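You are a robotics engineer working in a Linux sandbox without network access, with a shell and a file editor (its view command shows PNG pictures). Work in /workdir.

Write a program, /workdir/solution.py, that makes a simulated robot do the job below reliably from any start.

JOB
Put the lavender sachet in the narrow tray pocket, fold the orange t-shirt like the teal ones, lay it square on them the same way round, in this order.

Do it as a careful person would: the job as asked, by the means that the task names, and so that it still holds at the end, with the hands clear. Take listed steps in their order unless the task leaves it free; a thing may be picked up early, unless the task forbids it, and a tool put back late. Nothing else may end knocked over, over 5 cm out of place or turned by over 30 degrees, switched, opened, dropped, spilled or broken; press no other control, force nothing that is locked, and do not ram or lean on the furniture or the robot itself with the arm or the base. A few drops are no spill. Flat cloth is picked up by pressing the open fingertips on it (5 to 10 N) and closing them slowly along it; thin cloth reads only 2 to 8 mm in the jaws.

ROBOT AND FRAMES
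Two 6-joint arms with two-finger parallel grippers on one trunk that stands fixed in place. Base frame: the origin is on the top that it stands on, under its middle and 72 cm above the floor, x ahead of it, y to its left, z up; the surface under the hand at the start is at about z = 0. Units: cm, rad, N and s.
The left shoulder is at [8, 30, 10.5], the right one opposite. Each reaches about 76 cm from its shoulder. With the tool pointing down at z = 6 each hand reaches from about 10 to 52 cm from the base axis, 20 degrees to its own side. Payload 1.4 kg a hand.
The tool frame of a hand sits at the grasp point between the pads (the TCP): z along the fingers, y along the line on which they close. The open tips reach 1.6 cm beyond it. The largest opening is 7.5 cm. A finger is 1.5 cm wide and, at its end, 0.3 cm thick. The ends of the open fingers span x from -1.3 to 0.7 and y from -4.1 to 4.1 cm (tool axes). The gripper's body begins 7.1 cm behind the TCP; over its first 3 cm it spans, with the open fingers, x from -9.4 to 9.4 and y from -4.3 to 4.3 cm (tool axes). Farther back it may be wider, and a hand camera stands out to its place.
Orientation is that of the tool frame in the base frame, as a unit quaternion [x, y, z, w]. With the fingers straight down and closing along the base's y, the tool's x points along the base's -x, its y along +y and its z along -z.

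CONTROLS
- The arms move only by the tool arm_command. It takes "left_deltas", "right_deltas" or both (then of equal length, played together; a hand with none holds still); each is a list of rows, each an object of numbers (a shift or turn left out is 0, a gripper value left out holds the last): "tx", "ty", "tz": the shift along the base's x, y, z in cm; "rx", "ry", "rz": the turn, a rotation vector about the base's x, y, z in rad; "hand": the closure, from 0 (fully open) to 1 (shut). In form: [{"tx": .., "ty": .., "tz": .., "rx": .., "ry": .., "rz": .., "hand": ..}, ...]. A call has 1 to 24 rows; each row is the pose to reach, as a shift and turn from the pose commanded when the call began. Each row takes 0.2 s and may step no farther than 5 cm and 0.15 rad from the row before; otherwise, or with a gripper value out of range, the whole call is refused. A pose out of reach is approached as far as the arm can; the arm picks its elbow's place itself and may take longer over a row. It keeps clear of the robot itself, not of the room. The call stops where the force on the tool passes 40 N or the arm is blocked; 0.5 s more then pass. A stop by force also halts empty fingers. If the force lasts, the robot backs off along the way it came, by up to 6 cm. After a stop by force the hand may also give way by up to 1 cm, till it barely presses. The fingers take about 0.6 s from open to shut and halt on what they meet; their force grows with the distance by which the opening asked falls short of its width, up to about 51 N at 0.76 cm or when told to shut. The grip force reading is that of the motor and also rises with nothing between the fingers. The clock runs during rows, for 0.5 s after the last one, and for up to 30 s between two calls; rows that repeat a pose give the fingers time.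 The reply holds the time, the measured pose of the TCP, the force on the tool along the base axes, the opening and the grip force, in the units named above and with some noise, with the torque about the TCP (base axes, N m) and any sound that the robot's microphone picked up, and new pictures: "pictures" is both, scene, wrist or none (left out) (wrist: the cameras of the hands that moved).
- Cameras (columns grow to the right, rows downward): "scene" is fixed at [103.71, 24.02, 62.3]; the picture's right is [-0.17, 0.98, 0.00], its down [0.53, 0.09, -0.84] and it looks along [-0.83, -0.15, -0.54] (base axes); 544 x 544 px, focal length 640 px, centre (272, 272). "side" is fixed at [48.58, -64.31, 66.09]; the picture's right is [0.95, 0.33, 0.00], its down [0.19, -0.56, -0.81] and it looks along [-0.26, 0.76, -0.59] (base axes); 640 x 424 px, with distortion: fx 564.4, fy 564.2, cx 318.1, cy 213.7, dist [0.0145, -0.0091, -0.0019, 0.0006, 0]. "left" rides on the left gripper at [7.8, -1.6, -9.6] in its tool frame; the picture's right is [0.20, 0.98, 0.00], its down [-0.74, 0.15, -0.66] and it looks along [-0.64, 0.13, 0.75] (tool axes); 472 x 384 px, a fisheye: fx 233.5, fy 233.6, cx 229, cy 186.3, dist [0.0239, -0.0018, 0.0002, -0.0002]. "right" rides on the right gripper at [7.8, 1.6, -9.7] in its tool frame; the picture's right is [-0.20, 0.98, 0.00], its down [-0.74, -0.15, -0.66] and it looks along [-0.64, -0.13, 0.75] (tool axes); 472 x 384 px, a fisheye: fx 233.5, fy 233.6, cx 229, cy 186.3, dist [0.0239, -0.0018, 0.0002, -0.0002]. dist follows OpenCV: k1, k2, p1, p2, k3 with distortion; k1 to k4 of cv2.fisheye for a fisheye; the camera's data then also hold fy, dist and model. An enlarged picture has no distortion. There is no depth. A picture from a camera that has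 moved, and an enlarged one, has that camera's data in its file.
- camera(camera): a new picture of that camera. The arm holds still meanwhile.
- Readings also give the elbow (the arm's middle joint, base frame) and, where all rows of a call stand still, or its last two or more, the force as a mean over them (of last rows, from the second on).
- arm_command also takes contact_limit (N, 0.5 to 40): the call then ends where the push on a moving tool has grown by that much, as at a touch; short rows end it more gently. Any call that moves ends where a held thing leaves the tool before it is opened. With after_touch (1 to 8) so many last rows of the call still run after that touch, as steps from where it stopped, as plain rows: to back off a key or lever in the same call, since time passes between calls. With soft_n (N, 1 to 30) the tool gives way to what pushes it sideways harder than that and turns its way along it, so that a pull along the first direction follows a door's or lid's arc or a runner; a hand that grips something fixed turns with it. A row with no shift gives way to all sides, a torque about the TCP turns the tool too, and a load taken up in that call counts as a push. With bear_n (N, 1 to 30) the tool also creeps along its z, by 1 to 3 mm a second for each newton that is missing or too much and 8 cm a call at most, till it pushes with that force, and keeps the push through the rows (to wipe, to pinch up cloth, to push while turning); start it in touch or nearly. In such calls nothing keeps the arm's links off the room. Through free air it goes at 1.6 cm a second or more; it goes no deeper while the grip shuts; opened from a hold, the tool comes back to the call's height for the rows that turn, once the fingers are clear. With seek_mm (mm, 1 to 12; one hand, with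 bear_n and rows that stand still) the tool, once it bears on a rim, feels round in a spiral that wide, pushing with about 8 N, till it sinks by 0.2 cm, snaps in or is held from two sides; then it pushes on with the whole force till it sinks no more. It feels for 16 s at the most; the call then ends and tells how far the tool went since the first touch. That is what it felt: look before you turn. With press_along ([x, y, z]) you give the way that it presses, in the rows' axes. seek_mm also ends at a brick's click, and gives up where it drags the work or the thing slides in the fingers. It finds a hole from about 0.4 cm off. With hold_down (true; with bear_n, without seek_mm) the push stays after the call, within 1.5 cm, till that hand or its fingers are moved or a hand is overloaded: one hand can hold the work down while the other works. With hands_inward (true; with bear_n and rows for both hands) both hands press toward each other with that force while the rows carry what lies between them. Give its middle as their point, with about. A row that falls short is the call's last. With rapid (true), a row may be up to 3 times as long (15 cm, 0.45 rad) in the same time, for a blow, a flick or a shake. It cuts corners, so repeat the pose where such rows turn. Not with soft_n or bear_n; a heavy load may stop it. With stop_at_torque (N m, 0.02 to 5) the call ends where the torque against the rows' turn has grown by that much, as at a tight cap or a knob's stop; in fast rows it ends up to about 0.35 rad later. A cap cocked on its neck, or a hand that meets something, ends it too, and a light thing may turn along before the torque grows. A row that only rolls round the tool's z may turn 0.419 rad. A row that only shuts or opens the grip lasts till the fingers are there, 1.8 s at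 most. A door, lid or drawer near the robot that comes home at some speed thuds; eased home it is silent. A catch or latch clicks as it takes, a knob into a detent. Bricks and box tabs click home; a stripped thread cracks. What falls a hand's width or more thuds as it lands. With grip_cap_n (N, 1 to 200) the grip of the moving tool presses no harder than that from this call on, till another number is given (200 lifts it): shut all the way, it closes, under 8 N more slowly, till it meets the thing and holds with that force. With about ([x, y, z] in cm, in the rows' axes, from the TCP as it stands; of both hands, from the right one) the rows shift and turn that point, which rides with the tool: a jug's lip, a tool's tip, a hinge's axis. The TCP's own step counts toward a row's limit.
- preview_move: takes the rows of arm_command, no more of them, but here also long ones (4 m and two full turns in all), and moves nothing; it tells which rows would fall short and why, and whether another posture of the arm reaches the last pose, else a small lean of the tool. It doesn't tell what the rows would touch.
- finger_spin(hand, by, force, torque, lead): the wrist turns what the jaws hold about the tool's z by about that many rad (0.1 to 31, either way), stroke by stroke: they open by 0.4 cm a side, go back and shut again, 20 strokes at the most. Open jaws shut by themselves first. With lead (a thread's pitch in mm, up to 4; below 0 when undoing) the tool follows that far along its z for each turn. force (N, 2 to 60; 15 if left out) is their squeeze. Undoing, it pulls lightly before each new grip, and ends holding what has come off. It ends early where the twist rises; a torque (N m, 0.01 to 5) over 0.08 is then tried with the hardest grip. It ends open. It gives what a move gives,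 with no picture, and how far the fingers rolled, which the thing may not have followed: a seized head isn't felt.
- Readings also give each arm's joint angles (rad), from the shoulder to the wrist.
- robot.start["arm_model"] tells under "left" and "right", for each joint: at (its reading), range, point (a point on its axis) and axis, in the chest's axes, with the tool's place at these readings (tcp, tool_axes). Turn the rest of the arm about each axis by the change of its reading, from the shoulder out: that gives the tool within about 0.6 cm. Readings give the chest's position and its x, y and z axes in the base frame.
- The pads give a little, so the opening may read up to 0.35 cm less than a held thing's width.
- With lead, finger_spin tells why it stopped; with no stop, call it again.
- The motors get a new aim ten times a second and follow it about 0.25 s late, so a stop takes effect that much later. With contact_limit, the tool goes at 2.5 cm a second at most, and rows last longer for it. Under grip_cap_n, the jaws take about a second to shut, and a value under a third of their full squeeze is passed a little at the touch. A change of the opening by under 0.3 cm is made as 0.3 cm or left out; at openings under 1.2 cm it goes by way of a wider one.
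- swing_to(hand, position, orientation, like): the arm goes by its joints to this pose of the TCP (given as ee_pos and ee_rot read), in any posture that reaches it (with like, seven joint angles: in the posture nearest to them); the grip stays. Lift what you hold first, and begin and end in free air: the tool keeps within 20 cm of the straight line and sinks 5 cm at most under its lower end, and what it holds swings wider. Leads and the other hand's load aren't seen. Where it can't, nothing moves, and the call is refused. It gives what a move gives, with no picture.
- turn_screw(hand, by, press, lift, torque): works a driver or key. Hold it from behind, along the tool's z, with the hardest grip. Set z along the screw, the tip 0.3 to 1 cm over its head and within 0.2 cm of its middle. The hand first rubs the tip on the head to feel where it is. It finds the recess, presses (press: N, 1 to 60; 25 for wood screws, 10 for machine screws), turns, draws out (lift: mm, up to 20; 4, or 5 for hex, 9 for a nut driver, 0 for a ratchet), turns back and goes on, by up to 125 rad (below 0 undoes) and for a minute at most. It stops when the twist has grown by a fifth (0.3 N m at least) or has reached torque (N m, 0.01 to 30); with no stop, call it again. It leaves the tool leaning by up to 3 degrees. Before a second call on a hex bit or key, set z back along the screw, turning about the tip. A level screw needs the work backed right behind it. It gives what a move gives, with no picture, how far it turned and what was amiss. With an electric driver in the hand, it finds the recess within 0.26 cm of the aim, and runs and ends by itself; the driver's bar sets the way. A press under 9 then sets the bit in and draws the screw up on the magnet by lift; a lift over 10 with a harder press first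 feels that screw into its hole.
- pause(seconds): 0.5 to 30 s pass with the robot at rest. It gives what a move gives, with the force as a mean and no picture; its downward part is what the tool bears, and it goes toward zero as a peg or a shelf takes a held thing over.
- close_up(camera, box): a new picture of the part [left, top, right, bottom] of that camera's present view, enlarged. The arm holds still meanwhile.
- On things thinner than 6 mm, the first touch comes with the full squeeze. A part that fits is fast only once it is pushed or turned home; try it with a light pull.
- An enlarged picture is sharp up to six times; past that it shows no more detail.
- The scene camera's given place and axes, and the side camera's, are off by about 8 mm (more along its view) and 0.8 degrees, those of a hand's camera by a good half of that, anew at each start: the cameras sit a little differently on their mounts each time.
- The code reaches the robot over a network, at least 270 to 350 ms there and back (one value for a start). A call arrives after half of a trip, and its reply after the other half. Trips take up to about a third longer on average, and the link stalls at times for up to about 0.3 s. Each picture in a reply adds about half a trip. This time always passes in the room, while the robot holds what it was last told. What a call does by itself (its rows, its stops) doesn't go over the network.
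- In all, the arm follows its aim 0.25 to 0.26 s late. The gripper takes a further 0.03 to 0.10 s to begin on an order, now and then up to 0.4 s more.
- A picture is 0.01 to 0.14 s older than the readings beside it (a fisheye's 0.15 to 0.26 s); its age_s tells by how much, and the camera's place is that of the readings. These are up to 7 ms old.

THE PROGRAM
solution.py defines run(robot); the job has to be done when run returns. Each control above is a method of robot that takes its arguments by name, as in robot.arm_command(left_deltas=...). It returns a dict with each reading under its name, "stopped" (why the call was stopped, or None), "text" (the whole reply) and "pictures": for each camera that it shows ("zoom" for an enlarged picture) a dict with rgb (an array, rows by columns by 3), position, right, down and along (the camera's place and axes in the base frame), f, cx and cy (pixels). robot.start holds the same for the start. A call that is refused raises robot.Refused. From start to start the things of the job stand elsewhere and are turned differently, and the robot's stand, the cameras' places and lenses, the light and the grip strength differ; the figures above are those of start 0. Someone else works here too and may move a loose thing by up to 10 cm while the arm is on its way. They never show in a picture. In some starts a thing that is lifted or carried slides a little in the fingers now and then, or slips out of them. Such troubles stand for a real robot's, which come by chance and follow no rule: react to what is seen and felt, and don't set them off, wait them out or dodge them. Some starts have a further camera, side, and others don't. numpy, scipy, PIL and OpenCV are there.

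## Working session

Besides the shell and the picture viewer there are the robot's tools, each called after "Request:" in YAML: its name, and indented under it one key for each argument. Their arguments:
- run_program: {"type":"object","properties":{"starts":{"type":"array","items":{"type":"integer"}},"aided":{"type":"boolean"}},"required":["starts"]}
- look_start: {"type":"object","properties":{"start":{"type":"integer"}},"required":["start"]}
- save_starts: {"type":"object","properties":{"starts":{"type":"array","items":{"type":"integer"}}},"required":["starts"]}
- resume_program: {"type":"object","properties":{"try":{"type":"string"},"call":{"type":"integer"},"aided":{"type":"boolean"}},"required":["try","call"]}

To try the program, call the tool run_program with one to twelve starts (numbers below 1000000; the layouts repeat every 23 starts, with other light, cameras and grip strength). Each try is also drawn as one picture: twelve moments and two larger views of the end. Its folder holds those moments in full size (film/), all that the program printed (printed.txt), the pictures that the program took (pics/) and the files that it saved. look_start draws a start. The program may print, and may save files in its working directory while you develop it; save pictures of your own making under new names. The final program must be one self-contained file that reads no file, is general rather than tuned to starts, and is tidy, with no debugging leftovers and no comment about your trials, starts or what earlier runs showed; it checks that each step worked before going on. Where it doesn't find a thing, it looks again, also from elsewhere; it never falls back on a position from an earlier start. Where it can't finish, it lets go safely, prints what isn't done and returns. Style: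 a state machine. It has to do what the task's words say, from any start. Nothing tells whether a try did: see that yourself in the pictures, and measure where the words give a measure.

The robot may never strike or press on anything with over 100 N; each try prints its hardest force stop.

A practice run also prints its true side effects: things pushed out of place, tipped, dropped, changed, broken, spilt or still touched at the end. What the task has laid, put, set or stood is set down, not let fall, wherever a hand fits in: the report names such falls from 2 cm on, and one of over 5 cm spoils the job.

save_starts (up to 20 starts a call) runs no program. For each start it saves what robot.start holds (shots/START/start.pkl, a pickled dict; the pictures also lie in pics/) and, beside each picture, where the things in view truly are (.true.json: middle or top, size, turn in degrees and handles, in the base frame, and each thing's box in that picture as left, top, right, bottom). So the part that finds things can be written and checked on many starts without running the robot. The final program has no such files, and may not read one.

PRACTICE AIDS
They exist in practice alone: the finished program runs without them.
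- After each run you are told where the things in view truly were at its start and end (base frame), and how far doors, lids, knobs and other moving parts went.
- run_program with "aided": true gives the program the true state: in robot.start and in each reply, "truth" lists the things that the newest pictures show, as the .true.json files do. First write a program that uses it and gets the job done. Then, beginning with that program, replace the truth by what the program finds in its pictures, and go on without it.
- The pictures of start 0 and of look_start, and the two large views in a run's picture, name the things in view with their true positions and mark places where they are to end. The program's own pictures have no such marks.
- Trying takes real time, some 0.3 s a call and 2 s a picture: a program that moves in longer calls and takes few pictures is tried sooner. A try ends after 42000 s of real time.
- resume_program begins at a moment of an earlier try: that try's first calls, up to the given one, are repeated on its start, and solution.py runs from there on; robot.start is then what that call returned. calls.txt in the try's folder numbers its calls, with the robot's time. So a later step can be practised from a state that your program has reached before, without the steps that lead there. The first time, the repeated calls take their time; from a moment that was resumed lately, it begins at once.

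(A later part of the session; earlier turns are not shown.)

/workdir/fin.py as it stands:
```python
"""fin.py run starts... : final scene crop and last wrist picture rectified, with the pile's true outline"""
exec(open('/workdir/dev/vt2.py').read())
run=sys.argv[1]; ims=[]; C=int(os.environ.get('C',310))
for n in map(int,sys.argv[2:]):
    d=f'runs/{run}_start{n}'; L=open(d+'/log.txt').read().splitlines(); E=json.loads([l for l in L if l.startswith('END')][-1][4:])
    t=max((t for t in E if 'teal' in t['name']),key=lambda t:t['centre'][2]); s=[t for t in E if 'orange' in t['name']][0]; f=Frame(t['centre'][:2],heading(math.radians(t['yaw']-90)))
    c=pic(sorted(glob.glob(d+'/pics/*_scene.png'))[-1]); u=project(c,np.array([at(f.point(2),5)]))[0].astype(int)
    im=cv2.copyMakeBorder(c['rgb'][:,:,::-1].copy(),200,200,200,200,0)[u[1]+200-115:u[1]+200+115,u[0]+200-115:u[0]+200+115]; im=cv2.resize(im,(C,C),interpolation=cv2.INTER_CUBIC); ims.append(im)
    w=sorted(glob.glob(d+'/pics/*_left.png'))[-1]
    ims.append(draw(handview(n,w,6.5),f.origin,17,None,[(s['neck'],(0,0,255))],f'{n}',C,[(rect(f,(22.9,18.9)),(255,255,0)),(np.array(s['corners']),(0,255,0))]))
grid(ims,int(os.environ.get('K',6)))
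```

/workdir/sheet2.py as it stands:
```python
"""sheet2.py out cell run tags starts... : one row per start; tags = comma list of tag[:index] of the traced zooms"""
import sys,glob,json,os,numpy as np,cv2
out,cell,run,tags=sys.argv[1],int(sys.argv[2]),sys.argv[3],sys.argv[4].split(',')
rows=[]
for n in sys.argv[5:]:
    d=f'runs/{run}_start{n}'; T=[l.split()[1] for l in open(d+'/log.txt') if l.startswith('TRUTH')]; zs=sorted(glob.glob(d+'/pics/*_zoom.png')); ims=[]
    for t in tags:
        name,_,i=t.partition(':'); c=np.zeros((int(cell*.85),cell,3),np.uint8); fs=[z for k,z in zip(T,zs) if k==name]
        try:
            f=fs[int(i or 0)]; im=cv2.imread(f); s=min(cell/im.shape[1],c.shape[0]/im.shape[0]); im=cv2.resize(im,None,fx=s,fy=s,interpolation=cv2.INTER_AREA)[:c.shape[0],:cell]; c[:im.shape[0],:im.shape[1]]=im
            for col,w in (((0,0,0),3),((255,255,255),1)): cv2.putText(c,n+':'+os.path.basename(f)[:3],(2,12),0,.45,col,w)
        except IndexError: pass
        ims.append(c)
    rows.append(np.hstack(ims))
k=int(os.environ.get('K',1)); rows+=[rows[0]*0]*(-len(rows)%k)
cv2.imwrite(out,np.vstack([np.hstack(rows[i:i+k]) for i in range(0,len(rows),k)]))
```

Request:
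run_program:
  starts: [7,9,22,21,19,17,1,6,15,2,10,13]
  aided: true

```text
start 7: the program ran to its end; ended at 248 s after 75 calls; force stops 0; side effects: none; picture: runs/018_start7/film.png
truly, at the start (base frame, cm): lavender sachet middle [48.4, 1.8, 1.1], turned 126.0 degrees; narrow tray pocket top [47.5, 20.7, 0.6], turned 89.0 degrees; orange t-shirt middle [31.1, -24.9, 3.2], its own corners (two of the hem, then the upper outer ends) [[38.8, -22.9, 0.1], [31.8, -25.1, 0.1], [24.3, -16.2, 0.1], [38.0, -31.3, 0.1]], the middle of its top edge [22.4, -24.3, 0.5], 20% lying open; folded teal t-shirt middle [31.2, 20.8, 3.7], turned 89.0 degrees; laundry tray middle [34.3, 20.9, 1.2], turned 89.0 degrees; folded teal t-shirt middle [30.9, 21.3, 1.6], turned 88.0 degrees
truly, at the end (base frame, cm): lavender sachet middle [47.4, 20.2, 1.7], turned 85.0 degrees; narrow tray pocket top [47.5, 20.7, 0.6], turned 89.0 degrees; orange t-shirt middle [33.4, 19.3, 6.3], its own corners (two of the hem, then the upper outer ends) [[43.8, 19.4, 1.9], [26.7, 24.6, 5.5], [32.7, 22.0, 6.5], [30.3, 15.4, 5.2]], the middle of its top edge [20.3, 17.6, 4.9], 31% lying open; folded teal t-shirt middle [31.1, 20.8, 3.7], turned 89.0 degrees; folded teal t-shirt middle [30.9, 21.3, 1.6], turned 88.0 degrees; laundry tray middle [34.3, 20.9, 1.2], turned 89.0 degrees
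Not done: lay it on the pile

start 9: the program ran to its end; ended at 236 s after 78 calls; force stops 0; side effects: none; picture: runs/018_start9/film.png
truly, at the start (base frame, cm): lavender sachet middle [50.7, 0.3, 1.1], turned 107.0 degrees; narrow tray pocket top [47.2, 19.0, 0.6], turned 90.0 degrees; orange t-shirt middle [28.9, -26.2, 3.2], its own corners (two of the hem, then the upper outer ends) [[36.6, -27.9, 0.1], [29.4, -26.7, 0.1], [26.8, -15.4, 0.1], [32.1, -35.1, 0.1]], the middle of its top edge [21.4, -21.8, 0.5], 21% lying open; folded teal t-shirt middle [30.9, 18.8, 3.7], turned 90.0 degrees; laundry tray middle [34.0, 19.0, 1.2], turned 90.0 degrees; folded teal t-shirt middle [30.6, 19.2, 1.6], turned 89.0 degrees
truly, at the end (base frame, cm): lavender sachet middle [47.1, 19.4, 1.7], turned 84.0 degrees; narrow tray pocket top [47.2, 19.0, 0.6], turned 90.0 degrees; orange t-shirt middle [32.4, 19.3, 6.4], its own corners (two of the hem, then the upper outer ends) [[24.3, 18.0, 5.6], [28.0, 25.7, 7.5], [34.3, 22.9, 5.9], [31.6, 13.0, 5.9]], the middle of its top edge [21.6, 20.2, 4.9], 26% lying open; folded teal t-shirt middle [30.9, 18.8, 3.7], turned 90.0 degrees; folded teal t-shirt middle [30.6, 19.2, 1.6], turned 89.0 degrees; laundry tray middle [34.0, 19.0, 1.2], turned 90.0 degrees
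Done.

start 22: the program ran to its end; ended at 236 s after 79 calls; force stops 0; side effects: none; picture: runs/018_start22/film.png
truly, at the start (base frame, cm): lavender sachet middle [50.1, 0.7, 1.1], turned 96.0 degrees; narrow tray pocket top [45.2, 21.8, 0.6], turned 95.0 degrees; orange t-shirt middle [37.5, -30.7, 3.2], its own corners (two of the hem, then the upper outer ends) [[45.4, -30.0, 0.1], [38.2, -31.1, 0.1], [32.2, -21.1, 0.1], [43.3, -38.2, 0.1]], the middle of its top edge [29.1, -28.8, 0.5], 21% lying open; laundry tray middle [32.0, 20.7, 1.2], turned 95.0 degrees; folded teal t-shirt middle [28.9, 20.2, 3.7], turned 95.0 degrees; folded teal t-shirt middle [28.4, 20.2, 1.6], turned 94.0 degrees
truly, at the end (base frame, cm): lavender sachet middle [45.2, 22.7, 1.7], turned 91.0 degrees; narrow tray pocket top [45.3, 21.8, 0.6], turned 95.0 degrees; orange t-shirt middle [30.5, 20.5, 6.4], its own corners (two of the hem, then the upper outer ends) [[22.4, 17.0, 5.3], [21.8, 22.0, 5.7], [32.5, 19.8, 6.1], [31.8, 15.2, 5.6]], the middle of its top edge [20.2, 20.7, 5.4], 26% lying open; folded teal t-shirt middle [29.0, 20.2, 3.7], turned 95.0 degrees; folded teal t-shirt middle [28.5, 20.2, 1.6], turned 94.0 degrees; laundry tray middle [32.1, 20.7, 1.2], turned 95.0 degrees
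Done.

start 21: the program ran to its end; ended at 71 s after 25 calls; force stops 0; side effects: none; picture: runs/018_start21/film.png
truly, at the start (base frame, cm): lavender sachet middle [48.2, -0.9, 1.1], turned 100.0 degrees; narrow tray pocket top [47.3, 19.0, 0.6], turned 90.0 degrees; orange t-shirt middle [29.0, -26.8, 3.2], its own corners (two of the hem, then the upper outer ends) [[36.7, -25.0, 0.1], [29.7, -27.0, 0.1], [22.4, -17.9, 0.1], [35.7, -33.4, 0.1]], the middle of its top edge [20.3, -25.9, 0.5], 21% lying open; folded teal t-shirt middle [30.9, 18.8, 3.7], turned 90.0 degrees; laundry tray middle [34.0, 19.0, 1.2], turned 90.0 degrees; folded teal t-shirt middle [30.6, 19.2, 1.6], turned 89.0 degrees
truly, at the end (base frame, cm): lavender sachet middle [46.8, 19.3, 1.7], turned 87.0 degrees; narrow tray pocket top [47.2, 19.0, 0.6], turned 90.0 degrees; orange t-shirt middle [29.0, -26.8, 3.2], its own corners (two of the hem, then the upper outer ends) [[36.7, -25.0, 0.1], [29.7, -27.0, 0.1], [22.4, -17.9, 0.1], [35.7, -33.4, 0.1]], the middle of its top edge [20.3, -25.9, 0.5], 21% lying open; folded teal t-shirt middle [30.8, 18.8, 3.7], turned 90.0 degrees; folded teal t-shirt middle [30.6, 19.2, 1.6], turned 89.0 degrees; laundry tray middle [33.9, 19.0, 1.2], turned 90.0 degrees
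stow_sachet: the sachet is no longer where it was seen
stow_sachet: the sachet is no longer where it was seen
stow_sachet: the sachet is no longer where it was seen
stow_sachet: the sachet is no longer where it was seen
Not done: put the sachet in the pocket; fold the t-shirt; lay it on the pile

start 19: the program ran to its end; ended at 331 s after 95 calls; force stops 0; side effects: none; picture: runs/018_start19/film.png
truly, at the start (base frame, cm): lavender sachet middle [52.1, 20.6, 1.1], turned 96.0 degrees; narrow tray pocket top [47.1, 41.6, 0.6], turned 92.0 degrees; orange t-shirt middle [38.6, -5.7, 3.2], its own corners (two of the hem, then the upper outer ends) [[46.0, -2.8, 0.1], [39.4, -5.8, 0.1], [30.8, 2.1, 0.1], [46.2, -11.3, 0.1]], the middle of its top edge [29.9, -6.2, 0.5], 20% lying open; folded teal t-shirt middle [30.7, 40.7, 3.7], turned 93.0 degrees; laundry tray middle [33.8, 41.1, 1.2], turned 92.0 degrees; folded teal t-shirt middle [30.2, 40.9, 1.6], turned 92.0 degrees
truly, at the end (base frame, cm): lavender sachet middle [46.8, 41.5, 1.7], turned 94.0 degrees; narrow tray pocket top [47.1, 41.6, 0.6], turned 92.0 degrees; orange t-shirt middle [32.1, 3.8, 0.7], its own corners (two of the hem, then the upper outer ends) [[47.9, -16.5, 0.5], [56.6, 10.1, 0.6], [35.0, 18.9, 2.3], [16.8, -12.9, 1.5]], the middle of its top edge [15.7, 11.4, 0.2], 81% lying open; folded teal t-shirt middle [30.7, 40.7, 3.7], turned 93.0 degrees; folded teal t-shirt middle [30.2, 40.9, 1.6], turned 92.0 degrees; laundry tray middle [33.8, 41.1, 1.2], turned 92.0 degrees
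spread_by_sleeves: the fingers keep closing on nothing
spread_by_sleeves: the second sleeve doesn't show
spread_by_sleeves: the fingers keep closing on nothing
time limit

start 17: the program ran to its end; ended at 246 s after 77 calls; force stops 0; side effects: none; picture: runs/018_start17/film.png
truly, at the start (base frame, cm): lavender sachet middle [51.4, 21.4, 1.1], turned 90.0 degrees; narrow tray pocket top [45.1, 39.2, 0.6], turned 87.0 degrees; orange t-shirt middle [36.8, -9.8, 3.2], its own corners (two of the hem, then the upper outer ends) [[44.7, -10.4, 0.1], [37.4, -10.2, 0.1], [33.1, 0.6, 0.1], [41.2, -18.1, 0.1]], the middle of its top edge [28.8, -6.5, 0.5], 21% lying open; laundry tray middle [31.9, 39.8, 1.2], turned 87.0 degrees; folded teal t-shirt middle [28.8, 39.7, 3.7], turned 88.0 degrees; folded teal t-shirt middle [28.5, 40.3, 1.6], turned 87.0 degrees
truly, at the end (base frame, cm): lavender sachet middle [45.3, 38.6, 1.7], turned 87.0 degrees; narrow tray pocket top [45.1, 39.2, 0.6], turned 87.0 degrees; orange t-shirt middle [29.8, 39.5, 6.4], its own corners (two of the hem, then the upper outer ends) [[22.3, 38.2, 5.7], [23.1, 41.8, 5.5], [28.2, 46.1, 7.2], [29.6, 35.6, 5.8]], the middle of its top edge [18.2, 40.0, 4.9], 28% lying open; folded teal t-shirt middle [28.6, 39.6, 3.7], turned 89.0 degrees; folded teal t-shirt middle [28.5, 40.3, 1.6], turned 87.0 degrees; laundry tray middle [31.9, 39.8, 1.2], turned 87.0 degrees
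Done.

start 1: the program ran to its end; ended at 232 s after 80 calls; force stops 0; side effects: none; picture: runs/018_start1/film.png
truly, at the start (base frame, cm): lavender sachet middle [50.2, 17.1, 1.1], turned 96.0 degrees; narrow tray pocket top [44.6, 34.4, 0.6], turned 84.0 degrees; orange t-shirt middle [34.2, -14.9, 3.2], its own corners (two of the hem, then the upper outer ends) [[42.0, -13.5, 0.1], [34.9, -15.1, 0.1], [28.2, -5.6, 0.1], [40.5, -21.9, 0.1]], the middle of its top edge [25.6, -13.6, 0.5], 21% lying open; laundry tray middle [31.4, 35.8, 1.2], turned 84.0 degrees; folded teal t-shirt middle [28.3, 35.9, 3.7], turned 84.0 degrees; folded teal t-shirt middle [28.2, 36.8, 1.6], turned 83.0 degrees; bulb guard middle [35.7, -28.3, -32.5], turned 90.0 degrees
truly, at the end (base frame, cm): lavender sachet middle [44.1, 34.1, 1.7], turned 83.0 degrees; narrow tray pocket top [44.6, 34.4, 0.6], turned 84.0 degrees; orange t-shirt middle [30.6, 34.9, 6.4], its own corners (two of the hem, then the upper outer ends) [[21.1, 33.8, 5.7], [23.4, 38.4, 5.3], [32.2, 39.6, 5.9], [34.1, 28.6, 6.3]], the middle of its top edge [19.2, 36.1, 4.9], 25% lying open; folded teal t-shirt middle [28.3, 35.8, 3.7], turned 85.0 degrees; folded teal t-shirt middle [28.1, 36.8, 1.6], turned 83.0 degrees; laundry tray middle [31.4, 35.8, 1.2], turned 84.0 degrees
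Done.

start 6: the program ran to its end; ended at 230 s after 75 calls; force stops 0; side effects: none; picture: runs/018_start6/film.png
truly, at the start (base frame, cm): lavender sachet middle [50.8, 12.0, 1.1], turned 87.0 degrees; narrow tray pocket top [46.4, 30.0, 0.6], turned 89.0 degrees; orange t-shirt middle [30.8, -14.8, 3.2], its own corners (two of the hem, then the upper outer ends) [[38.7, -15.8, 0.1], [31.4, -15.2, 0.1], [27.8, -4.2, 0.1], [34.8, -23.3, 0.1]], the middle of its top edge [23.0, -11.0, 0.5], 20% lying open; folded teal t-shirt middle [30.0, 30.0, 3.7], turned 90.0 degrees; laundry tray middle [33.1, 30.2, 1.2], turned 89.0 degrees; folded teal t-shirt middle [29.8, 30.5, 1.6], turned 89.0 degrees
truly, at the end (base frame, cm): lavender sachet middle [46.0, 29.9, 1.7], turned 87.0 degrees; narrow tray pocket top [46.4, 30.0, 0.6], turned 89.0 degrees; orange t-shirt middle [31.6, 29.1, 6.4], its own corners (two of the hem, then the upper outer ends) [[23.4, 27.5, 5.5], [24.3, 30.1, 6.0], [31.1, 35.2, 6.8], [32.2, 22.1, 5.2]], the middle of its top edge [20.4, 28.4, 4.9], 26% lying open; folded teal t-shirt middle [29.9, 30.0, 3.7], turned 90.0 degrees; folded teal t-shirt middle [29.7, 30.5, 1.6], turned 89.0 degrees; laundry tray middle [33.1, 30.2, 1.2], turned 89.0 degrees
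Done.

start 15: the program ran to its end; ended at 281 s after 88 calls; force stops 0; side effects: none; picture: runs/018_start15/film.png
truly, at the start (base frame, cm): lavender sachet middle [45.1, 24.4, 1.1], turned 85.0 degrees; narrow tray pocket top [42.0, 44.9, 0.6], turned 89.0 degrees; orange t-shirt middle [35.1, -3.1, 3.2], its own corners (two of the hem, then the upper outer ends) [[42.8, -1.0, 0.1], [35.8, -3.3, 0.1], [28.3, 5.6, 0.1], [42.0, -9.5, 0.1]], the middle of its top edge [26.4, -2.5, 0.5], 21% lying open; laundry tray middle [28.8, 45.1, 1.2], turned 89.0 degrees; folded teal t-shirt middle [25.6, 44.9, 3.7], turned 90.0 degrees; folded teal t-shirt middle [25.4, 45.4, 1.6], turned 89.0 degrees
truly, at the end (base frame, cm): lavender sachet middle [42.2, 44.1, 1.7], turned -91.0 degrees; narrow tray pocket top [42.0, 44.9, 0.6], turned 89.0 degrees; orange t-shirt middle [29.6, 41.8, 6.3], its own corners (two of the hem, then the upper outer ends) [[19.4, 39.6, 4.9], [30.1, 32.1, 0.8], [21.9, 55.5, 5.3], [34.8, 40.8, 7.0]], the middle of its top edge [18.8, 42.1, 4.9], 28% lying open; folded teal t-shirt middle [25.6, 44.9, 3.7], turned 90.0 degrees; folded teal t-shirt middle [25.4, 45.4, 1.6], turned 89.0 degrees; laundry tray middle [28.7, 45.1, 1.2], turned 89.0 degrees
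Done.

start 2: the program ran to its end; ended at 267 s after 87 calls; force stops 0; side effects: none; picture: runs/018_start2/film.png
truly, at the start (base frame, cm): lavender sachet middle [51.3, 0.7, 1.1], turned 85.0 degrees; narrow tray pocket top [47.5, 21.4, 0.6], turned 92.0 degrees; orange t-shirt middle [36.3, -31.3, 3.2], its own corners (two of the hem, then the upper outer ends) [[44.1, -29.8, 0.1], [37.0, -31.5, 0.1], [30.1, -22.1, 0.1], [42.8, -38.2, 0.1]], the middle of its top edge [27.7, -30.1, 0.5], 20% lying open; folded teal t-shirt middle [31.2, 20.6, 3.7], turned 92.0 degrees; laundry tray middle [34.3, 20.9, 1.2], turned 92.0 degrees; folded teal t-shirt middle [30.7, 20.9, 1.6], turned 91.0 degrees
truly, at the end (base frame, cm): lavender sachet middle [47.5, 21.9, 1.7], turned 85.0 degrees; narrow tray pocket top [47.5, 21.4, 0.6], turned 92.0 degrees; orange t-shirt middle [31.9, 25.9, 5.8], its own corners (two of the hem, then the upper outer ends) [[22.7, 23.3, 5.6], [26.7, 31.0, 5.1], [30.3, 32.0, 4.7], [34.6, 21.6, 5.7]], the middle of its top edge [21.2, 25.0, 4.9], 26% lying open; folded teal t-shirt middle [31.1, 20.6, 3.7], turned 92.0 degrees; folded teal t-shirt middle [30.6, 20.9, 1.6], turned 91.0 degrees; laundry tray middle [34.3, 20.9, 1.2], turned 92.0 degrees
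stow_sachet: the sachet is no longer where it was seen
stack: the fingers missed some layers of the folded shirt
Not done: lay it on the pile

start 10: the program ran to its end; ended at 234 s after 75 calls; force stops 0; side effects: none; picture: runs/018_start10/film.png
truly, at the start (base frame, cm): lavender sachet middle [53.1, 7.5, 1.1], turned 98.0 degrees; narrow tray pocket top [49.9, 24.5, 0.6], turned 87.0 degrees; orange t-shirt middle [32.9, -22.5, 3.2], its own corners (two of the hem, then the upper outer ends) [[40.8, -21.9, 0.1], [33.6, -22.9, 0.1], [27.7, -12.8, 0.1], [38.6, -30.1, 0.1]], the middle of its top edge [24.5, -20.5, 0.5], 21% lying open; folded teal t-shirt middle [33.5, 25.1, 3.7], turned 88.0 degrees; laundry tray middle [36.6, 25.2, 1.2], turned 87.0 degrees; folded teal t-shirt middle [33.3, 25.7, 1.6], turned 87.0 degrees
truly, at the end (base frame, cm): lavender sachet middle [49.6, 24.8, 1.7], turned 83.0 degrees; narrow tray pocket top [49.9, 24.5, 0.6], turned 87.0 degrees; orange t-shirt middle [35.0, 24.4, 6.3], its own corners (two of the hem, then the upper outer ends) [[28.0, 21.0, 5.9], [28.6, 27.0, 5.3], [34.8, 28.6, 6.1], [36.6, 15.7, 4.9]], the middle of its top edge [24.2, 24.8, 6.7], 27% lying open; folded teal t-shirt middle [33.5, 25.1, 3.7], turned 88.0 degrees; folded teal t-shirt middle [33.3, 25.7, 1.6], turned 87.0 degrees; laundry tray middle [36.6, 25.2, 1.2], turned 87.0 degrees
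Done.

start 13: the program ran to its end; ended at 269 s after 84 calls; force stops 0; side effects: none; picture: runs/018_start13/film.png
truly, at the start (base frame, cm): lavender sachet middle [45.9, 20.6, 1.1], turned 111.0 degrees; narrow tray pocket top [42.3, 39.0, 0.6], turned 90.0 degrees; orange t-shirt middle [35.0, -5.0, 3.2], its own corners (two of the hem, then the upper outer ends) [[42.7, -2.9, 0.1], [35.7, -5.2, 0.1], [28.2, 3.7, 0.1], [41.9, -11.4, 0.1]], the middle of its top edge [26.3, -4.4, 0.5], 20% lying open; laundry tray middle [29.0, 39.0, 1.2], turned 90.0 degrees; folded teal t-shirt middle [25.9, 38.8, 3.7], turned 90.0 degrees; folded teal t-shirt middle [25.6, 39.2, 1.6], turned 89.0 degrees
truly, at the end (base frame, cm): lavender sachet middle [42.1, 39.3, 1.7], turned 89.0 degrees; narrow tray pocket top [42.2, 39.0, 0.6], turned 90.0 degrees; orange t-shirt middle [27.1, 38.9, 6.3], its own corners (two of the hem, then the upper outer ends) [[21.3, 37.8, 5.7], [21.5, 40.7, 6.2], [27.7, 43.8, 6.0], [25.5, 36.1, 5.6]], the middle of its top edge [15.4, 39.3, 4.9], 28% lying open; folded teal t-shirt middle [25.8, 38.6, 3.7], turned 91.0 degrees; folded teal t-shirt middle [25.6, 39.2, 1.6], turned 89.0 degrees; laundry tray middle [29.0, 39.0, 1.2], turned 90.0 degrees
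stow_sachet: the fingers missed the sachet
Done.
```

```bash
cd /workdir; python fin.py 018 7 9 22 17 1 6 15 2 10 13; python pk.py 018 7 9 22 17 1 6 15 2 10 13 | grep -v held
```

```text
== 7 VARIANT 0 3.5 ['extents [-4.6, 18.9, -12.9, 8.6]'] PILE err s -0.1 t 0.6 yaw -0.6 poc
  table near [[-4.9, 4.1], [-2.3, -13.5]] far [[17.6, 7.1], [17.0, -12.4]] hem [3.2, 0.9] neck [-4.5, -3.3, 0.2] top 3.6 | n2f 21.8 foldyaw -2 axis 2
  end   near [[-10.3, 5.7], [-8.5, -11.3]] far [[11.1, 7.5], [12.2, -8.4]] hem [12.7, -4.5] neck [-10.7, -3.4, 4.9] top 9.1 | n2f 22.4 foldyaw 4 axis 7
   hands [([3.8, 2.0, 0.6], 'w0.83'), ([3.1, -8.1, 0.5], 'w0.62')]   hands [([-2.1, 5.8, 7.0], 'w0.82'), ([-2.8, -4.5, 7.4], 'w0.55')]
== 9 VARIANT 1 4.5 ['extents [-3.9, 20.2, -9.2, 11.0]'] PILE err s -0.1 t 0.4 yaw 0.7 pock
  table near [[-2.8, 6.7], [-0.5, -8.6]] far [[17.4, 10.9], [18.8, -7.8]] hem [1.0, 3.6] neck [-2.1, -0.6, 0.2] top 3.7 | n2f 20.2 foldyaw 4 axis 6
  end   near [[-8.6, 8.9], [-8.8, -7.3]] far [[10.8, 9.8], [10.1, -8.8]] hem [-6.6, -2.9] neck [-9.3, 1.4, 4.9] top 9.3 | n2f 19.7 foldyaw -2 axis -3
   hands [([4.6, 3.8, 1.0], 'w0.83'), ([4.7, -4.3, 0.4], 'w0.8')]   hands [([-1.9, 5.1, 7.2], 'w0.8'), ([-3.5, -4.3, 6.8], 'w0.74')]
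== 22 VARIANT 2 3.5 ['extents [-2.1, 19.4, -10.2, 9.9]'] PILE err s 0.3 t 0.1 yaw 0.1 pocke
  table near [[-0.5, 10.2], [-1.7, -7.3]] far [[18.4, 10.3], [18.0, -9.4]] hem [0.2, -0.1] neck [-1.0, 1.4, 0.7] top 3.8 | n2f 19.2 foldyaw -1 axis -3
  end   near [[-8.6, 8.6], [-8.5, -7.7]] far [[10.4, 9.5], [9.4, -10.3]] hem [-6.9, -7.0] neck [-8.7, 1.3, 5.4] top 9.2 | n2f 18.6 foldyaw -3 axis -5
   hands [([3.5, 3.4, 1.3], 'w0.85'), ([3.6, -3.2, 0.6], 'w0.69')]   hands [([-3.2, 4.3, 7.0], 'w0.85'), ([-4.1, -4.0, 6.8], 'w0.69')]
== 17 VARIANT 2 4.5 ['extents [-3.1, 19.0, -10.2, 9.7]'] PILE err s -0.3 t -0.4 yaw 0.8 poc
  table near [[-1.9, 7.3], [-2.3, -9.9]] far [[17.8, 9.2], [17.6, -11.1]] hem [1.4, 1.7] neck [-3.3, -0.8, 0.2] top 3.8 | n2f 21.0 foldyaw -1 axis -1
  end   near [[-9.3, 8.3], [-9.5, -8.8]] far [[10.1, 9.7], [9.1, -10.7]] hem [-6.3, -5.5] neck [-10.4, 0.2, 4.9] top 9.1 | n2f 20.0 foldyaw -3 axis -2
   hands [([4.6, 3.7, 0.3], 'w0.7'), ([4.7, -3.5, 0.9], 'w0.84')]   hands [([-2.6, 3.8, 7.6], 'w0.7'), ([-2.4, -4.3, 8.3], 'w0.81')]
== 1 VARIANT 0 3.5 ['extents [-3.5, 19.6, -11.5, 8.8]'] PILE err s -0.0 t -0.6 yaw 1.3 poc
  table near [[-0.3, 7.5], [-0.4, -9.0]] far [[18.5, 8.0], [18.4, -10.4]] hem [1.2, 1.4] neck [-1.6, 0.3, 0.3] top 4.2 | n2f 20.0 foldyaw -0 axis -4
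  end   near [[-8.7, 7.2], [-8.3, -8.8]] far [[11.3, 7.9], [10.2, -10.4]] hem [-7.0, -5.1] neck [-9.1, -0.5, 4.9] top 8.8 | n2f 19.8 foldyaw -3 axis -2
   hands [([3.9, 2.9, 0.6], 'w0.81'), ([4.0, -4.7, 1.0], 'w0.68')]   hands [([-3.2, 4.1, 7.3], 'w0.78'), ([-3.6, -4.9, 7.9], 'w0.65')]
== 6 VARIANT 1 4.5 ['extents [-2.2, 19.7, -9.1, 9.1]'] PILE err s -0.5 t -0.4 yaw 0.7 poc
  table near [[-1.5, 7.0], [0.6, -8.6]] far [[19.1, 9.0], [19.6, -9.1]] hem [2.0, 2.3] neck [-0.9, -0.9, 0.2] top 4.2 | n2f 20.2 foldyaw 2 axis 2
  end   near [[-9.1, 6.8], [-8.0, -9.8]] far [[10.4, 8.9], [11.0, -9.5]] hem [-6.5, -5.6] neck [-9.5, -1.6, 4.9] top 9.0 | n2f 20.2 foldyaw 2 axis 4
   hands [([4.8, 4.1, 0.7], 'w0.65'), ([4.6, -3.3, 0.9], 'w0.87')]   hands [([-3.3, 3.9, 7.2], 'w0.65'), ([-3.6, -4.6, 7.1], 'w0.84')]
== 15 VARIANT 2 3.5 ['extents [-2.9, 18.0, -9.4, 14.7]'] PILE err s 1.0 t -0.0 yaw 0.1 pock
  table near [[2.6, 16.0], [-3.6, -8.1]] far [[16.9, 10.4], [16.8, -9.9]] hem [-3.1, 2.2] neck [-0.7, 1.2, 0.6] top 5.0 | n2f 17.6 foldyaw -0 axis -3
  end   near [[-4.7, 10.7], [-8.3, -7.0]] far [[13.6, 2.6], [9.2, -14.0]] hem [-6.2, 4.5] neck [-6.8, -2.8, 4.9] top 9.7 | n2f 18.2 foldyaw -15 axis -9
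   hands [([3.9, 7.4, 1.3], 'w0.67'), ([3.5, -2.8, 0.9], 'w0.69')]   hands [([-2.2, 6.4, 7.3], 'w0.64'), ([-1.4, -6.1, 7.4], 'w0.69')]
== 2 VARIANT 0 4.5 ['extents [-3.7, 21.2, -10.0, 11.2]'] PILE err s 0.2 t -0.5 yaw 0.5 pock
  table near [[-1.2, 9.2], [2.1, -6.4]] far [[20.0, 11.6], [19.9, -8.1]] hem [2.3, 5.4] neck [-0.3, -0.1, 0.5] top 4.7 | n2f 20.2 foldyaw -1 axis 5
  end   near [[-10.2, 13.7], [-8.8, -3.6]] far [[10.0, 13.8], [9.1, -5.6]] hem [-8.3, -4.0] neck [-9.7, 4.7, 4.9] top 9.1 | n2f 19.3 foldyaw -3 axis -2
   hands [([6.3, 3.3, 1.3], 'w1.09'), ([6.4, -2.4, 0.5], 'w0.83')]   hands [([-0.9, 3.2, 6.9], 'w1.09'), ([-1.9, -4.0, 6.5], 'w0.78')]
== 10 VARIANT 1 3.5 ['extents [-3.3, 19.3, -12.0, 8.2]'] PILE err s -0.2 t -0.2 yaw -1.0 po
  table near [[-1.0, 7.8], [0.2, -9.1]] far [[18.1, 7.8], [17.8, -11.3]] hem [2.1, 1.7] neck [3.3, 0.7, 3.5] top 5.7 | n2f 14.6 foldyaw -1 axis -10
  end   near [[-10.6, 7.1], [-7.0, -9.4]] far [[10.4, 9.2], [9.7, -10.4]] hem [-5.4, -5.0] neck [-9.3, -0.6, 6.7] top 9.4 | n2f 19.3 foldyaw -2 axis 0
   hands [([3.4, 2.2, 1.0], 'w0.76'), ([3.5, -3.8, 1.3], 'w0.79')]   hands [([-2.9, 3.9, 7.0], 'w0.76'), ([-3.8, -3.8, 7.5], 'w0.76')]
== 13 VARIANT 2 4.5 ['extents [-3.0, 19.0, -9.6, 9.4]'] PILE err s -0.1 t -0.3 yaw 0.5 poc
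  table near [[-4.1, 6.7], [-2.4, -9.9]] far [[18.1, 9.3], [17.9, -10.5]] hem [2.8, 2.1] neck [-3.8, -1.1, 0.2] top 3.8 | n2f 21.8 foldyaw -1 axis 1
  end   near [[-9.4, 9.1], [-10.8, -8.7]] far [[11.2, 9.4], [9.5, -10.2]] hem [-4.5, -4.3] neck [-10.4, 0.9, 4.9] top 9.7 | n2f 20.7 foldyaw -5 axis -3
   hands [([4.5, 3.6, 0.8], 'w0.93'), ([4.8, -3.5, 1.3], 'w0.71')]   hands [([-1.6, 4.3, 7.4], 'w0.9'), ([-3.1, -4.2, 7.5], 'w0.68')]
```

View /tmp/a.png

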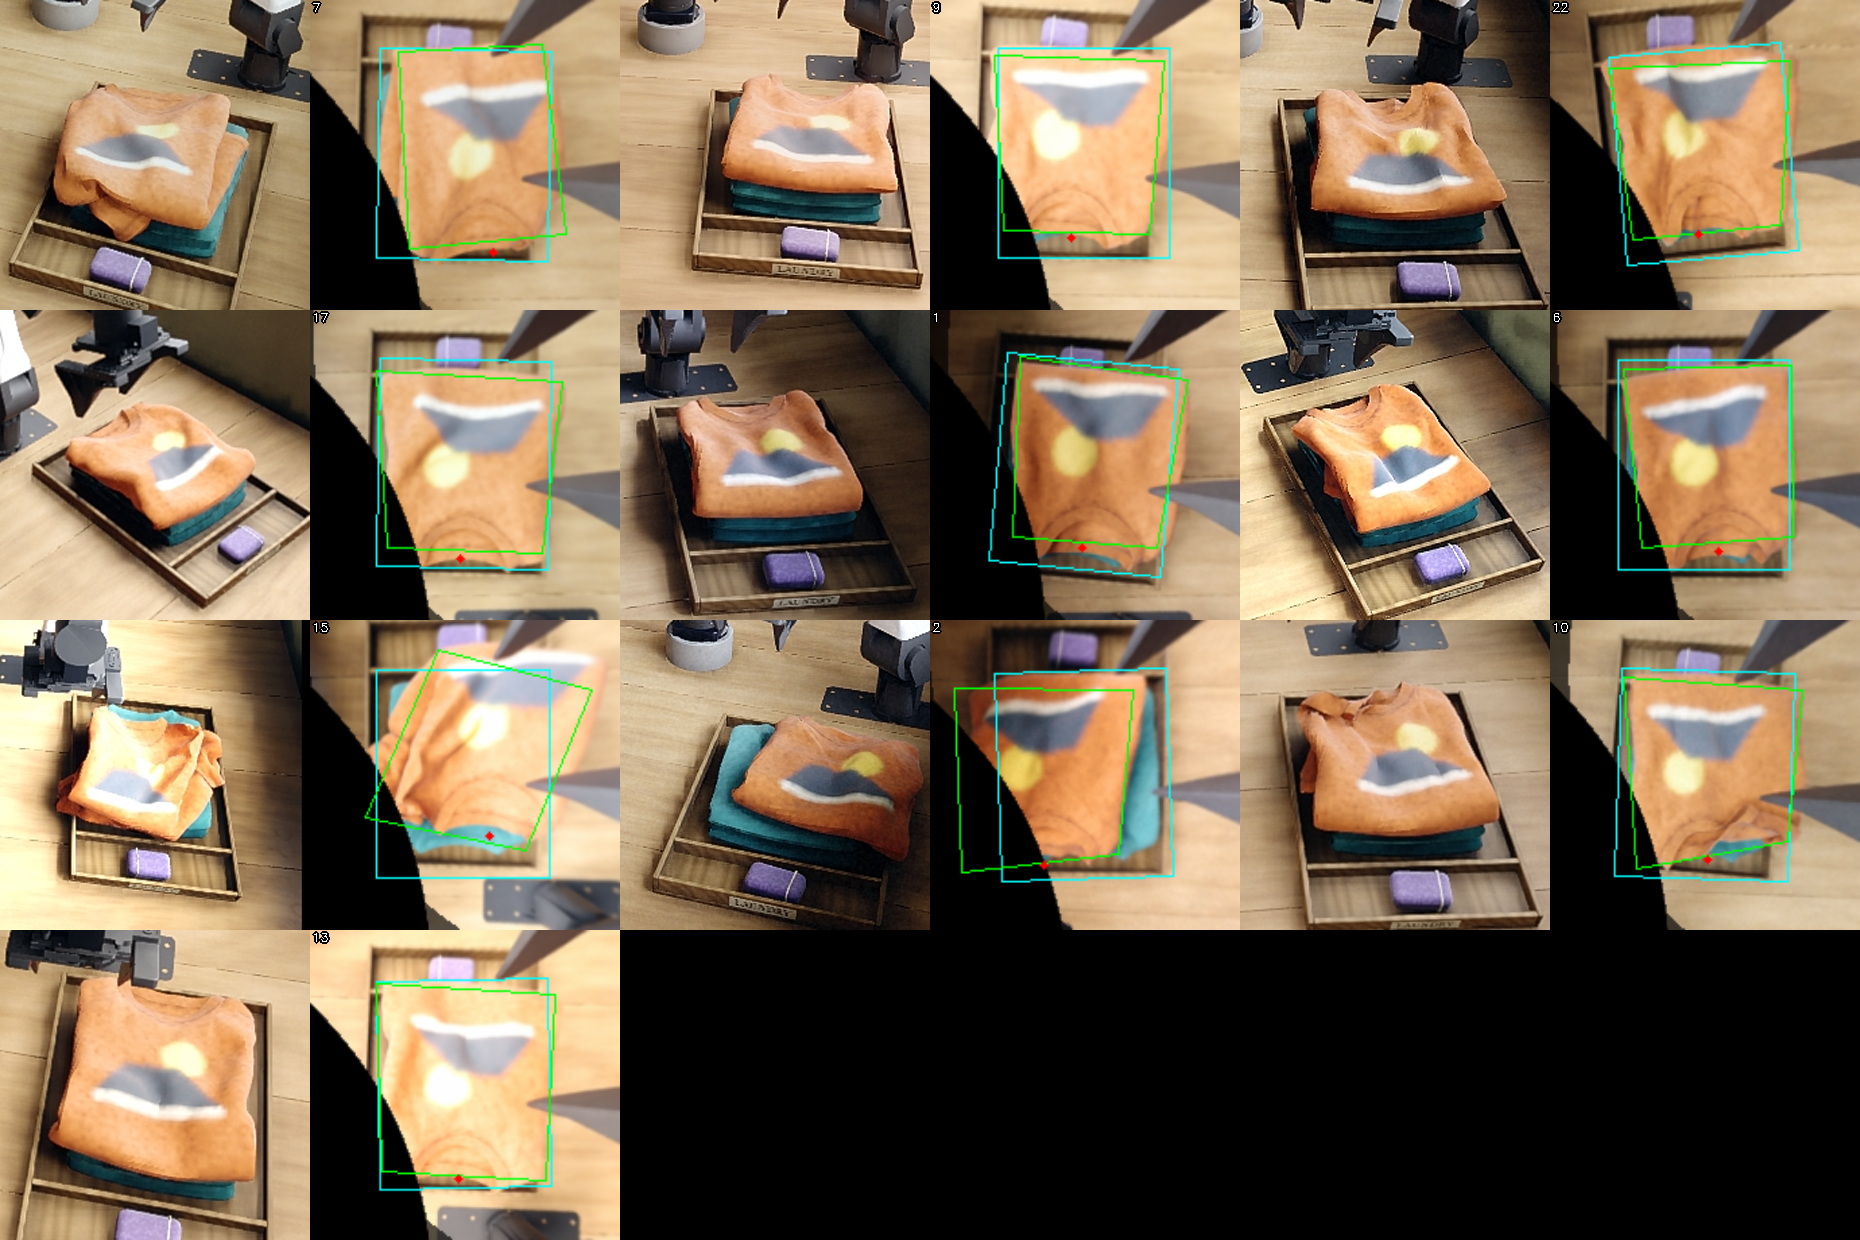

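```bash
cd /workdir && K=2 python sheet2.py /tmp/a.png 235 018 check_flat:-1,fold_sides:-1,check_fold:0,stack:-1 7 15 2 10 22 9 17 1 6 13; grep -v TRUTH runs/018_start19/log.txt | sed -n '/take_first/,$p' | cut -c1-170 | head -50
```

```text
STATE take_first_sleeve frame None
[44.8 real 39] n22 gap8.2 l cmd[34.8, 0.2, 4.8] at[35.0, 0.1, 5.6] Fz1.7 w4.0 left
  GRIP left [34.0, 1.5] moved [0.0, 0.0] corner2 scene_err [3.2, -0.6] wrist_err [3.2, -0.6] yaw -147 z [0.0, 0.0, -1.0]
[49.7 real 297] n13 gap10.2 l cmd[34.8, 0.2, -0.9] at[35.8, -0.7, 0.6] Fz5.3 w0.35 
[55.2 real 212] n23 gap9.6 l cmd[33.0, 22.5, 28.5] at[32.9, 21.9, 27.9] Fz-2.9 w0.35 scene
STATE spread_by_sleeves frame None
[61.1 real 82] n21 gap5.8 r cmd[37.8, 5.2, 4.8] at[38.0, 5.0, 5.3] Fz-1.5 w4.0 right
  GRIP right [37.0, 4.1] moved [0.0, 0.0] corner1 scene_err [5.4, -18.2] wrist_err [5.4, -18.2] yaw 143 z [0.0, -0.0, -1.0]
[65.1 real 57] n13 gap6.2 r cmd[37.8, 5.2, -0.9] at[38.5, 5.8, 0.4] Fz2.6 w0.0 
[67.4 real 35] n7 gap5.8 r cmd[37.8, 5.2, 4.8] at[38.0, 5.0, 5.1] Fz-2.2 w3.98 right
  GRIP right [37.0, 4.1] moved [0.0, 0.0] corner1 scene_err [5.4, -18.2] wrist_err [5.4, -18.2] yaw 143 z [0.0, -0.0, -1.0]
[71.1 real 53] n13 gap6.2 r cmd[37.8, 5.2, -0.9] at[38.8, 6.1, 0.4] Fz2.0 w0.0 
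[73.4 real 34] n7 gap5.8 r cmd[37.8, 5.2, 4.8] at[37.9, 5.1, 5.4] Fz-2.8 w3.98 right
  GRIP right [38.5, 13.9] moved [1.5, 9.8] corner1 scene_err [5.4, -18.2] wrist_err [6.9, -8.4] yaw 143 z [0.0, -0.0, -1.0]
[77.3 real 66] n14 gap3.0 r cmd[39.3, 15.0, -0.9] at[39.3, 14.6, 0.9] Fz7.5 w0.0 
TROUBLE spread_by_sleeves the fingers keep closing on nothing
[81.8 real 109] n15 gap1.0 l cmd[33.0, 22.5, 2.0] at[33.6, 22.2, 3.0] Fz1.3 w0.35 r cmd[39.3, 15.0, 2.0] at[39.4, 14.9, 1.8] Fz-1.1 w0.0 
[84.6 real 104] n7 gap1.6 l cmd[33.0, 22.5, 9.0] at[33.1, 22.4, 8.5] Fz-3.7 w2.78 r cmd[39.3, 15.0, 9.0] at[39.4, 15.0, 7.8] Fz-2.9 w2.81 
[89.3 real 42] n19 gap2.9 l cmd[26.0, 29.0, 19.0] at[25.9, 28.8, 18.7] Fz-4.3 w2.78 r cmd[26.0, -23.0, 19.0] at[26.3, -22.8, 19.0] Fz1.7 w2.81 scene
STATE take_first_sleeve frame None
[94.5 real 16] n17 gap39.3 l cmd[41.9, 30.7, 4.8] at[41.8, 30.6, 5.4] Fz2.2 w3.98 left
  GRIP left [37.8, 30.3] moved [-2.6, -0.9] corner2 scene_err [8.9, 3.0] wrist_err [6.2, 2.2] yaw -106 z [0.0, 0.0, -1.0]
[99.0 real 155] n13 gap38.3 l cmd[39.3, 29.8, -0.9] at[41.1, 31.2, 1.8] Fz11.9 w0.39 
[103.3 real 143] n17 gap30.1 l cmd[33.0, 25.0, 28.5] at[32.7, 24.8, 27.7] Fz-2.6 w0.32 scene
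STATE spread_by_sleeves frame None
TROUBLE spread_by_sleeves the second sleeve doesn't show
[106.2 real 55] n6 gap35.9 l cmd[33.0, 25.0, 2.0] at[33.5, 24.8, 2.7] Fz3.9 w0.32 
[108.9 real 76] n7 gap37.0 l cmd[33.0, 25.0, 9.0] at[33.2, 24.9, 8.5] Fz-3.3 w2.76 
[111.2 real 24] n7 gap37.6 l cmd[26.0, 29.0, 19.0] at[25.8, 29.2, 18.9] Fz-3.7 w2.76 r cmd[26.0, -23.0, 19.0] at[26.3, -22.9, 19.0] Fz1.5 w2.81 scene
STATE take_first_sleeve frame None
[116.7 real 32] n19 gap34.8 l cmd[35.5, 27.4, 4.8] at[35.4, 27.4, 4.9] Fz2.1 w3.98 left
  GRIP left [32.2, 30.2] moved [-2.1, 1.8] corner3 scene_err [0.3, 0.2] wrist_err [-1.8, 2.1] yaw -128 z [0.06, 0.08, -1.0]
[120.6 real 154] n13 gap35.7 l cmd[33.4, 29.2, -0.9] at[36.3, 29.8, 2.0] Fz13.2 w0.62 
[125.5 real 191] n20 gap30.1 l cmd[33.0, 25.0, 28.5] at[32.8, 24.8, 28.0] Fz-4.0 w0.53 scene
STATE spread_by_sleeves frame None
[130.7 real 160] n18 gap11.2 r cmd[38.1, 9.7, 4.8] at[38.2, 9.1, 4.2] Fz-2.6 w4.09 right
  GRIP right [36.9, 9.0] moved [0.0, 0.0] corner1 scene_err [-0.1, -10.2] wrist_err [-0.1, -10.2] yaw 122 z [-0.25, 0.41, -0.88]
[134.7 real 129] n13 gap12.3 r cmd[38.1, 9.7, -0.9] at[39.0, 10.0, 1.1] Fz7.0 w0.0 
[137.0 real 90] n7 gap12.1 r cmd[38.1, 9.7, 4.8] at[38.2, 9.5, 5.0] Fz0.4 w3.98 right
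  GRIP right [36.9, 9.0] moved [0.0, 0.0] corner1 scene_err [-0.1, -10.2] wrist_err [-0.1, -10.2] yaw 122 z [-0.25, 0.41, -0.88]
[140.7 real 127] n13 gap12.3 r cmd[38.1, 9.7, -0.9] at[38.8, 10.0, 1.1] Fz3.0 w0.0 
[143.0 real 80] n7 gap12.1 r cmd[38.1, 9.7, 4.8] at[38.3, 9.6, 5.0] Fz-2.5 w4.03 right
  GRIP right [36.9, 9.0] moved [0.0, 0.0] corner1 scene_err [-0.1, -10.2] wrist_err [-0.1, -10.2] yaw 122 z [-0.25, 0.41, -0.88]
[146.7 real 118] n13 gap12.3 r cmd[38.1, 9.7, -0.9] at[38.7, 10.1, 1.1] Fz3.8 w0.0 
TROUBLE spread_by_sleeves the fingers keep closing on nothing
[148.8 real 71] n6 gap5.9 l cmd[33.0, 25.0, 2.0] at[33.5, 24.8, 2.6] Fz3.2 w0.53 r cmd[38.1, 9.7, 2.0] at[38.3, 9.8, 2.5] Fz-2.4 w0.0 
[151.5 real 92] n7 gap5.9 l cmd[33.0, 25.0, 9.0] at[32.7, 25.0, 8.7] Fz-3.2 w2.78 r cmd[38.1, 9.7, 9.0] at[38.1, 9.4, 7.9] Fz-3.9 w2.81 
[155.8 real 36] n17 gap7.9 l cmd[26.0, 29.0, 19.0] at[26.0, 29.1, 18.7] Fz-3.0 w2.78 r cmd[26.0, -23.0, 19.0] at[26.0, -22.6, 18.8] Fz0.6 w2.81 scene
STATE take_first_sleeve frame None
[161.4 real 13] n20 gap32.8 l cmd[22.0, 25.2, 4.8] at[22.3, 25.1, 5.2] Fz2.0 w3.98 left
```

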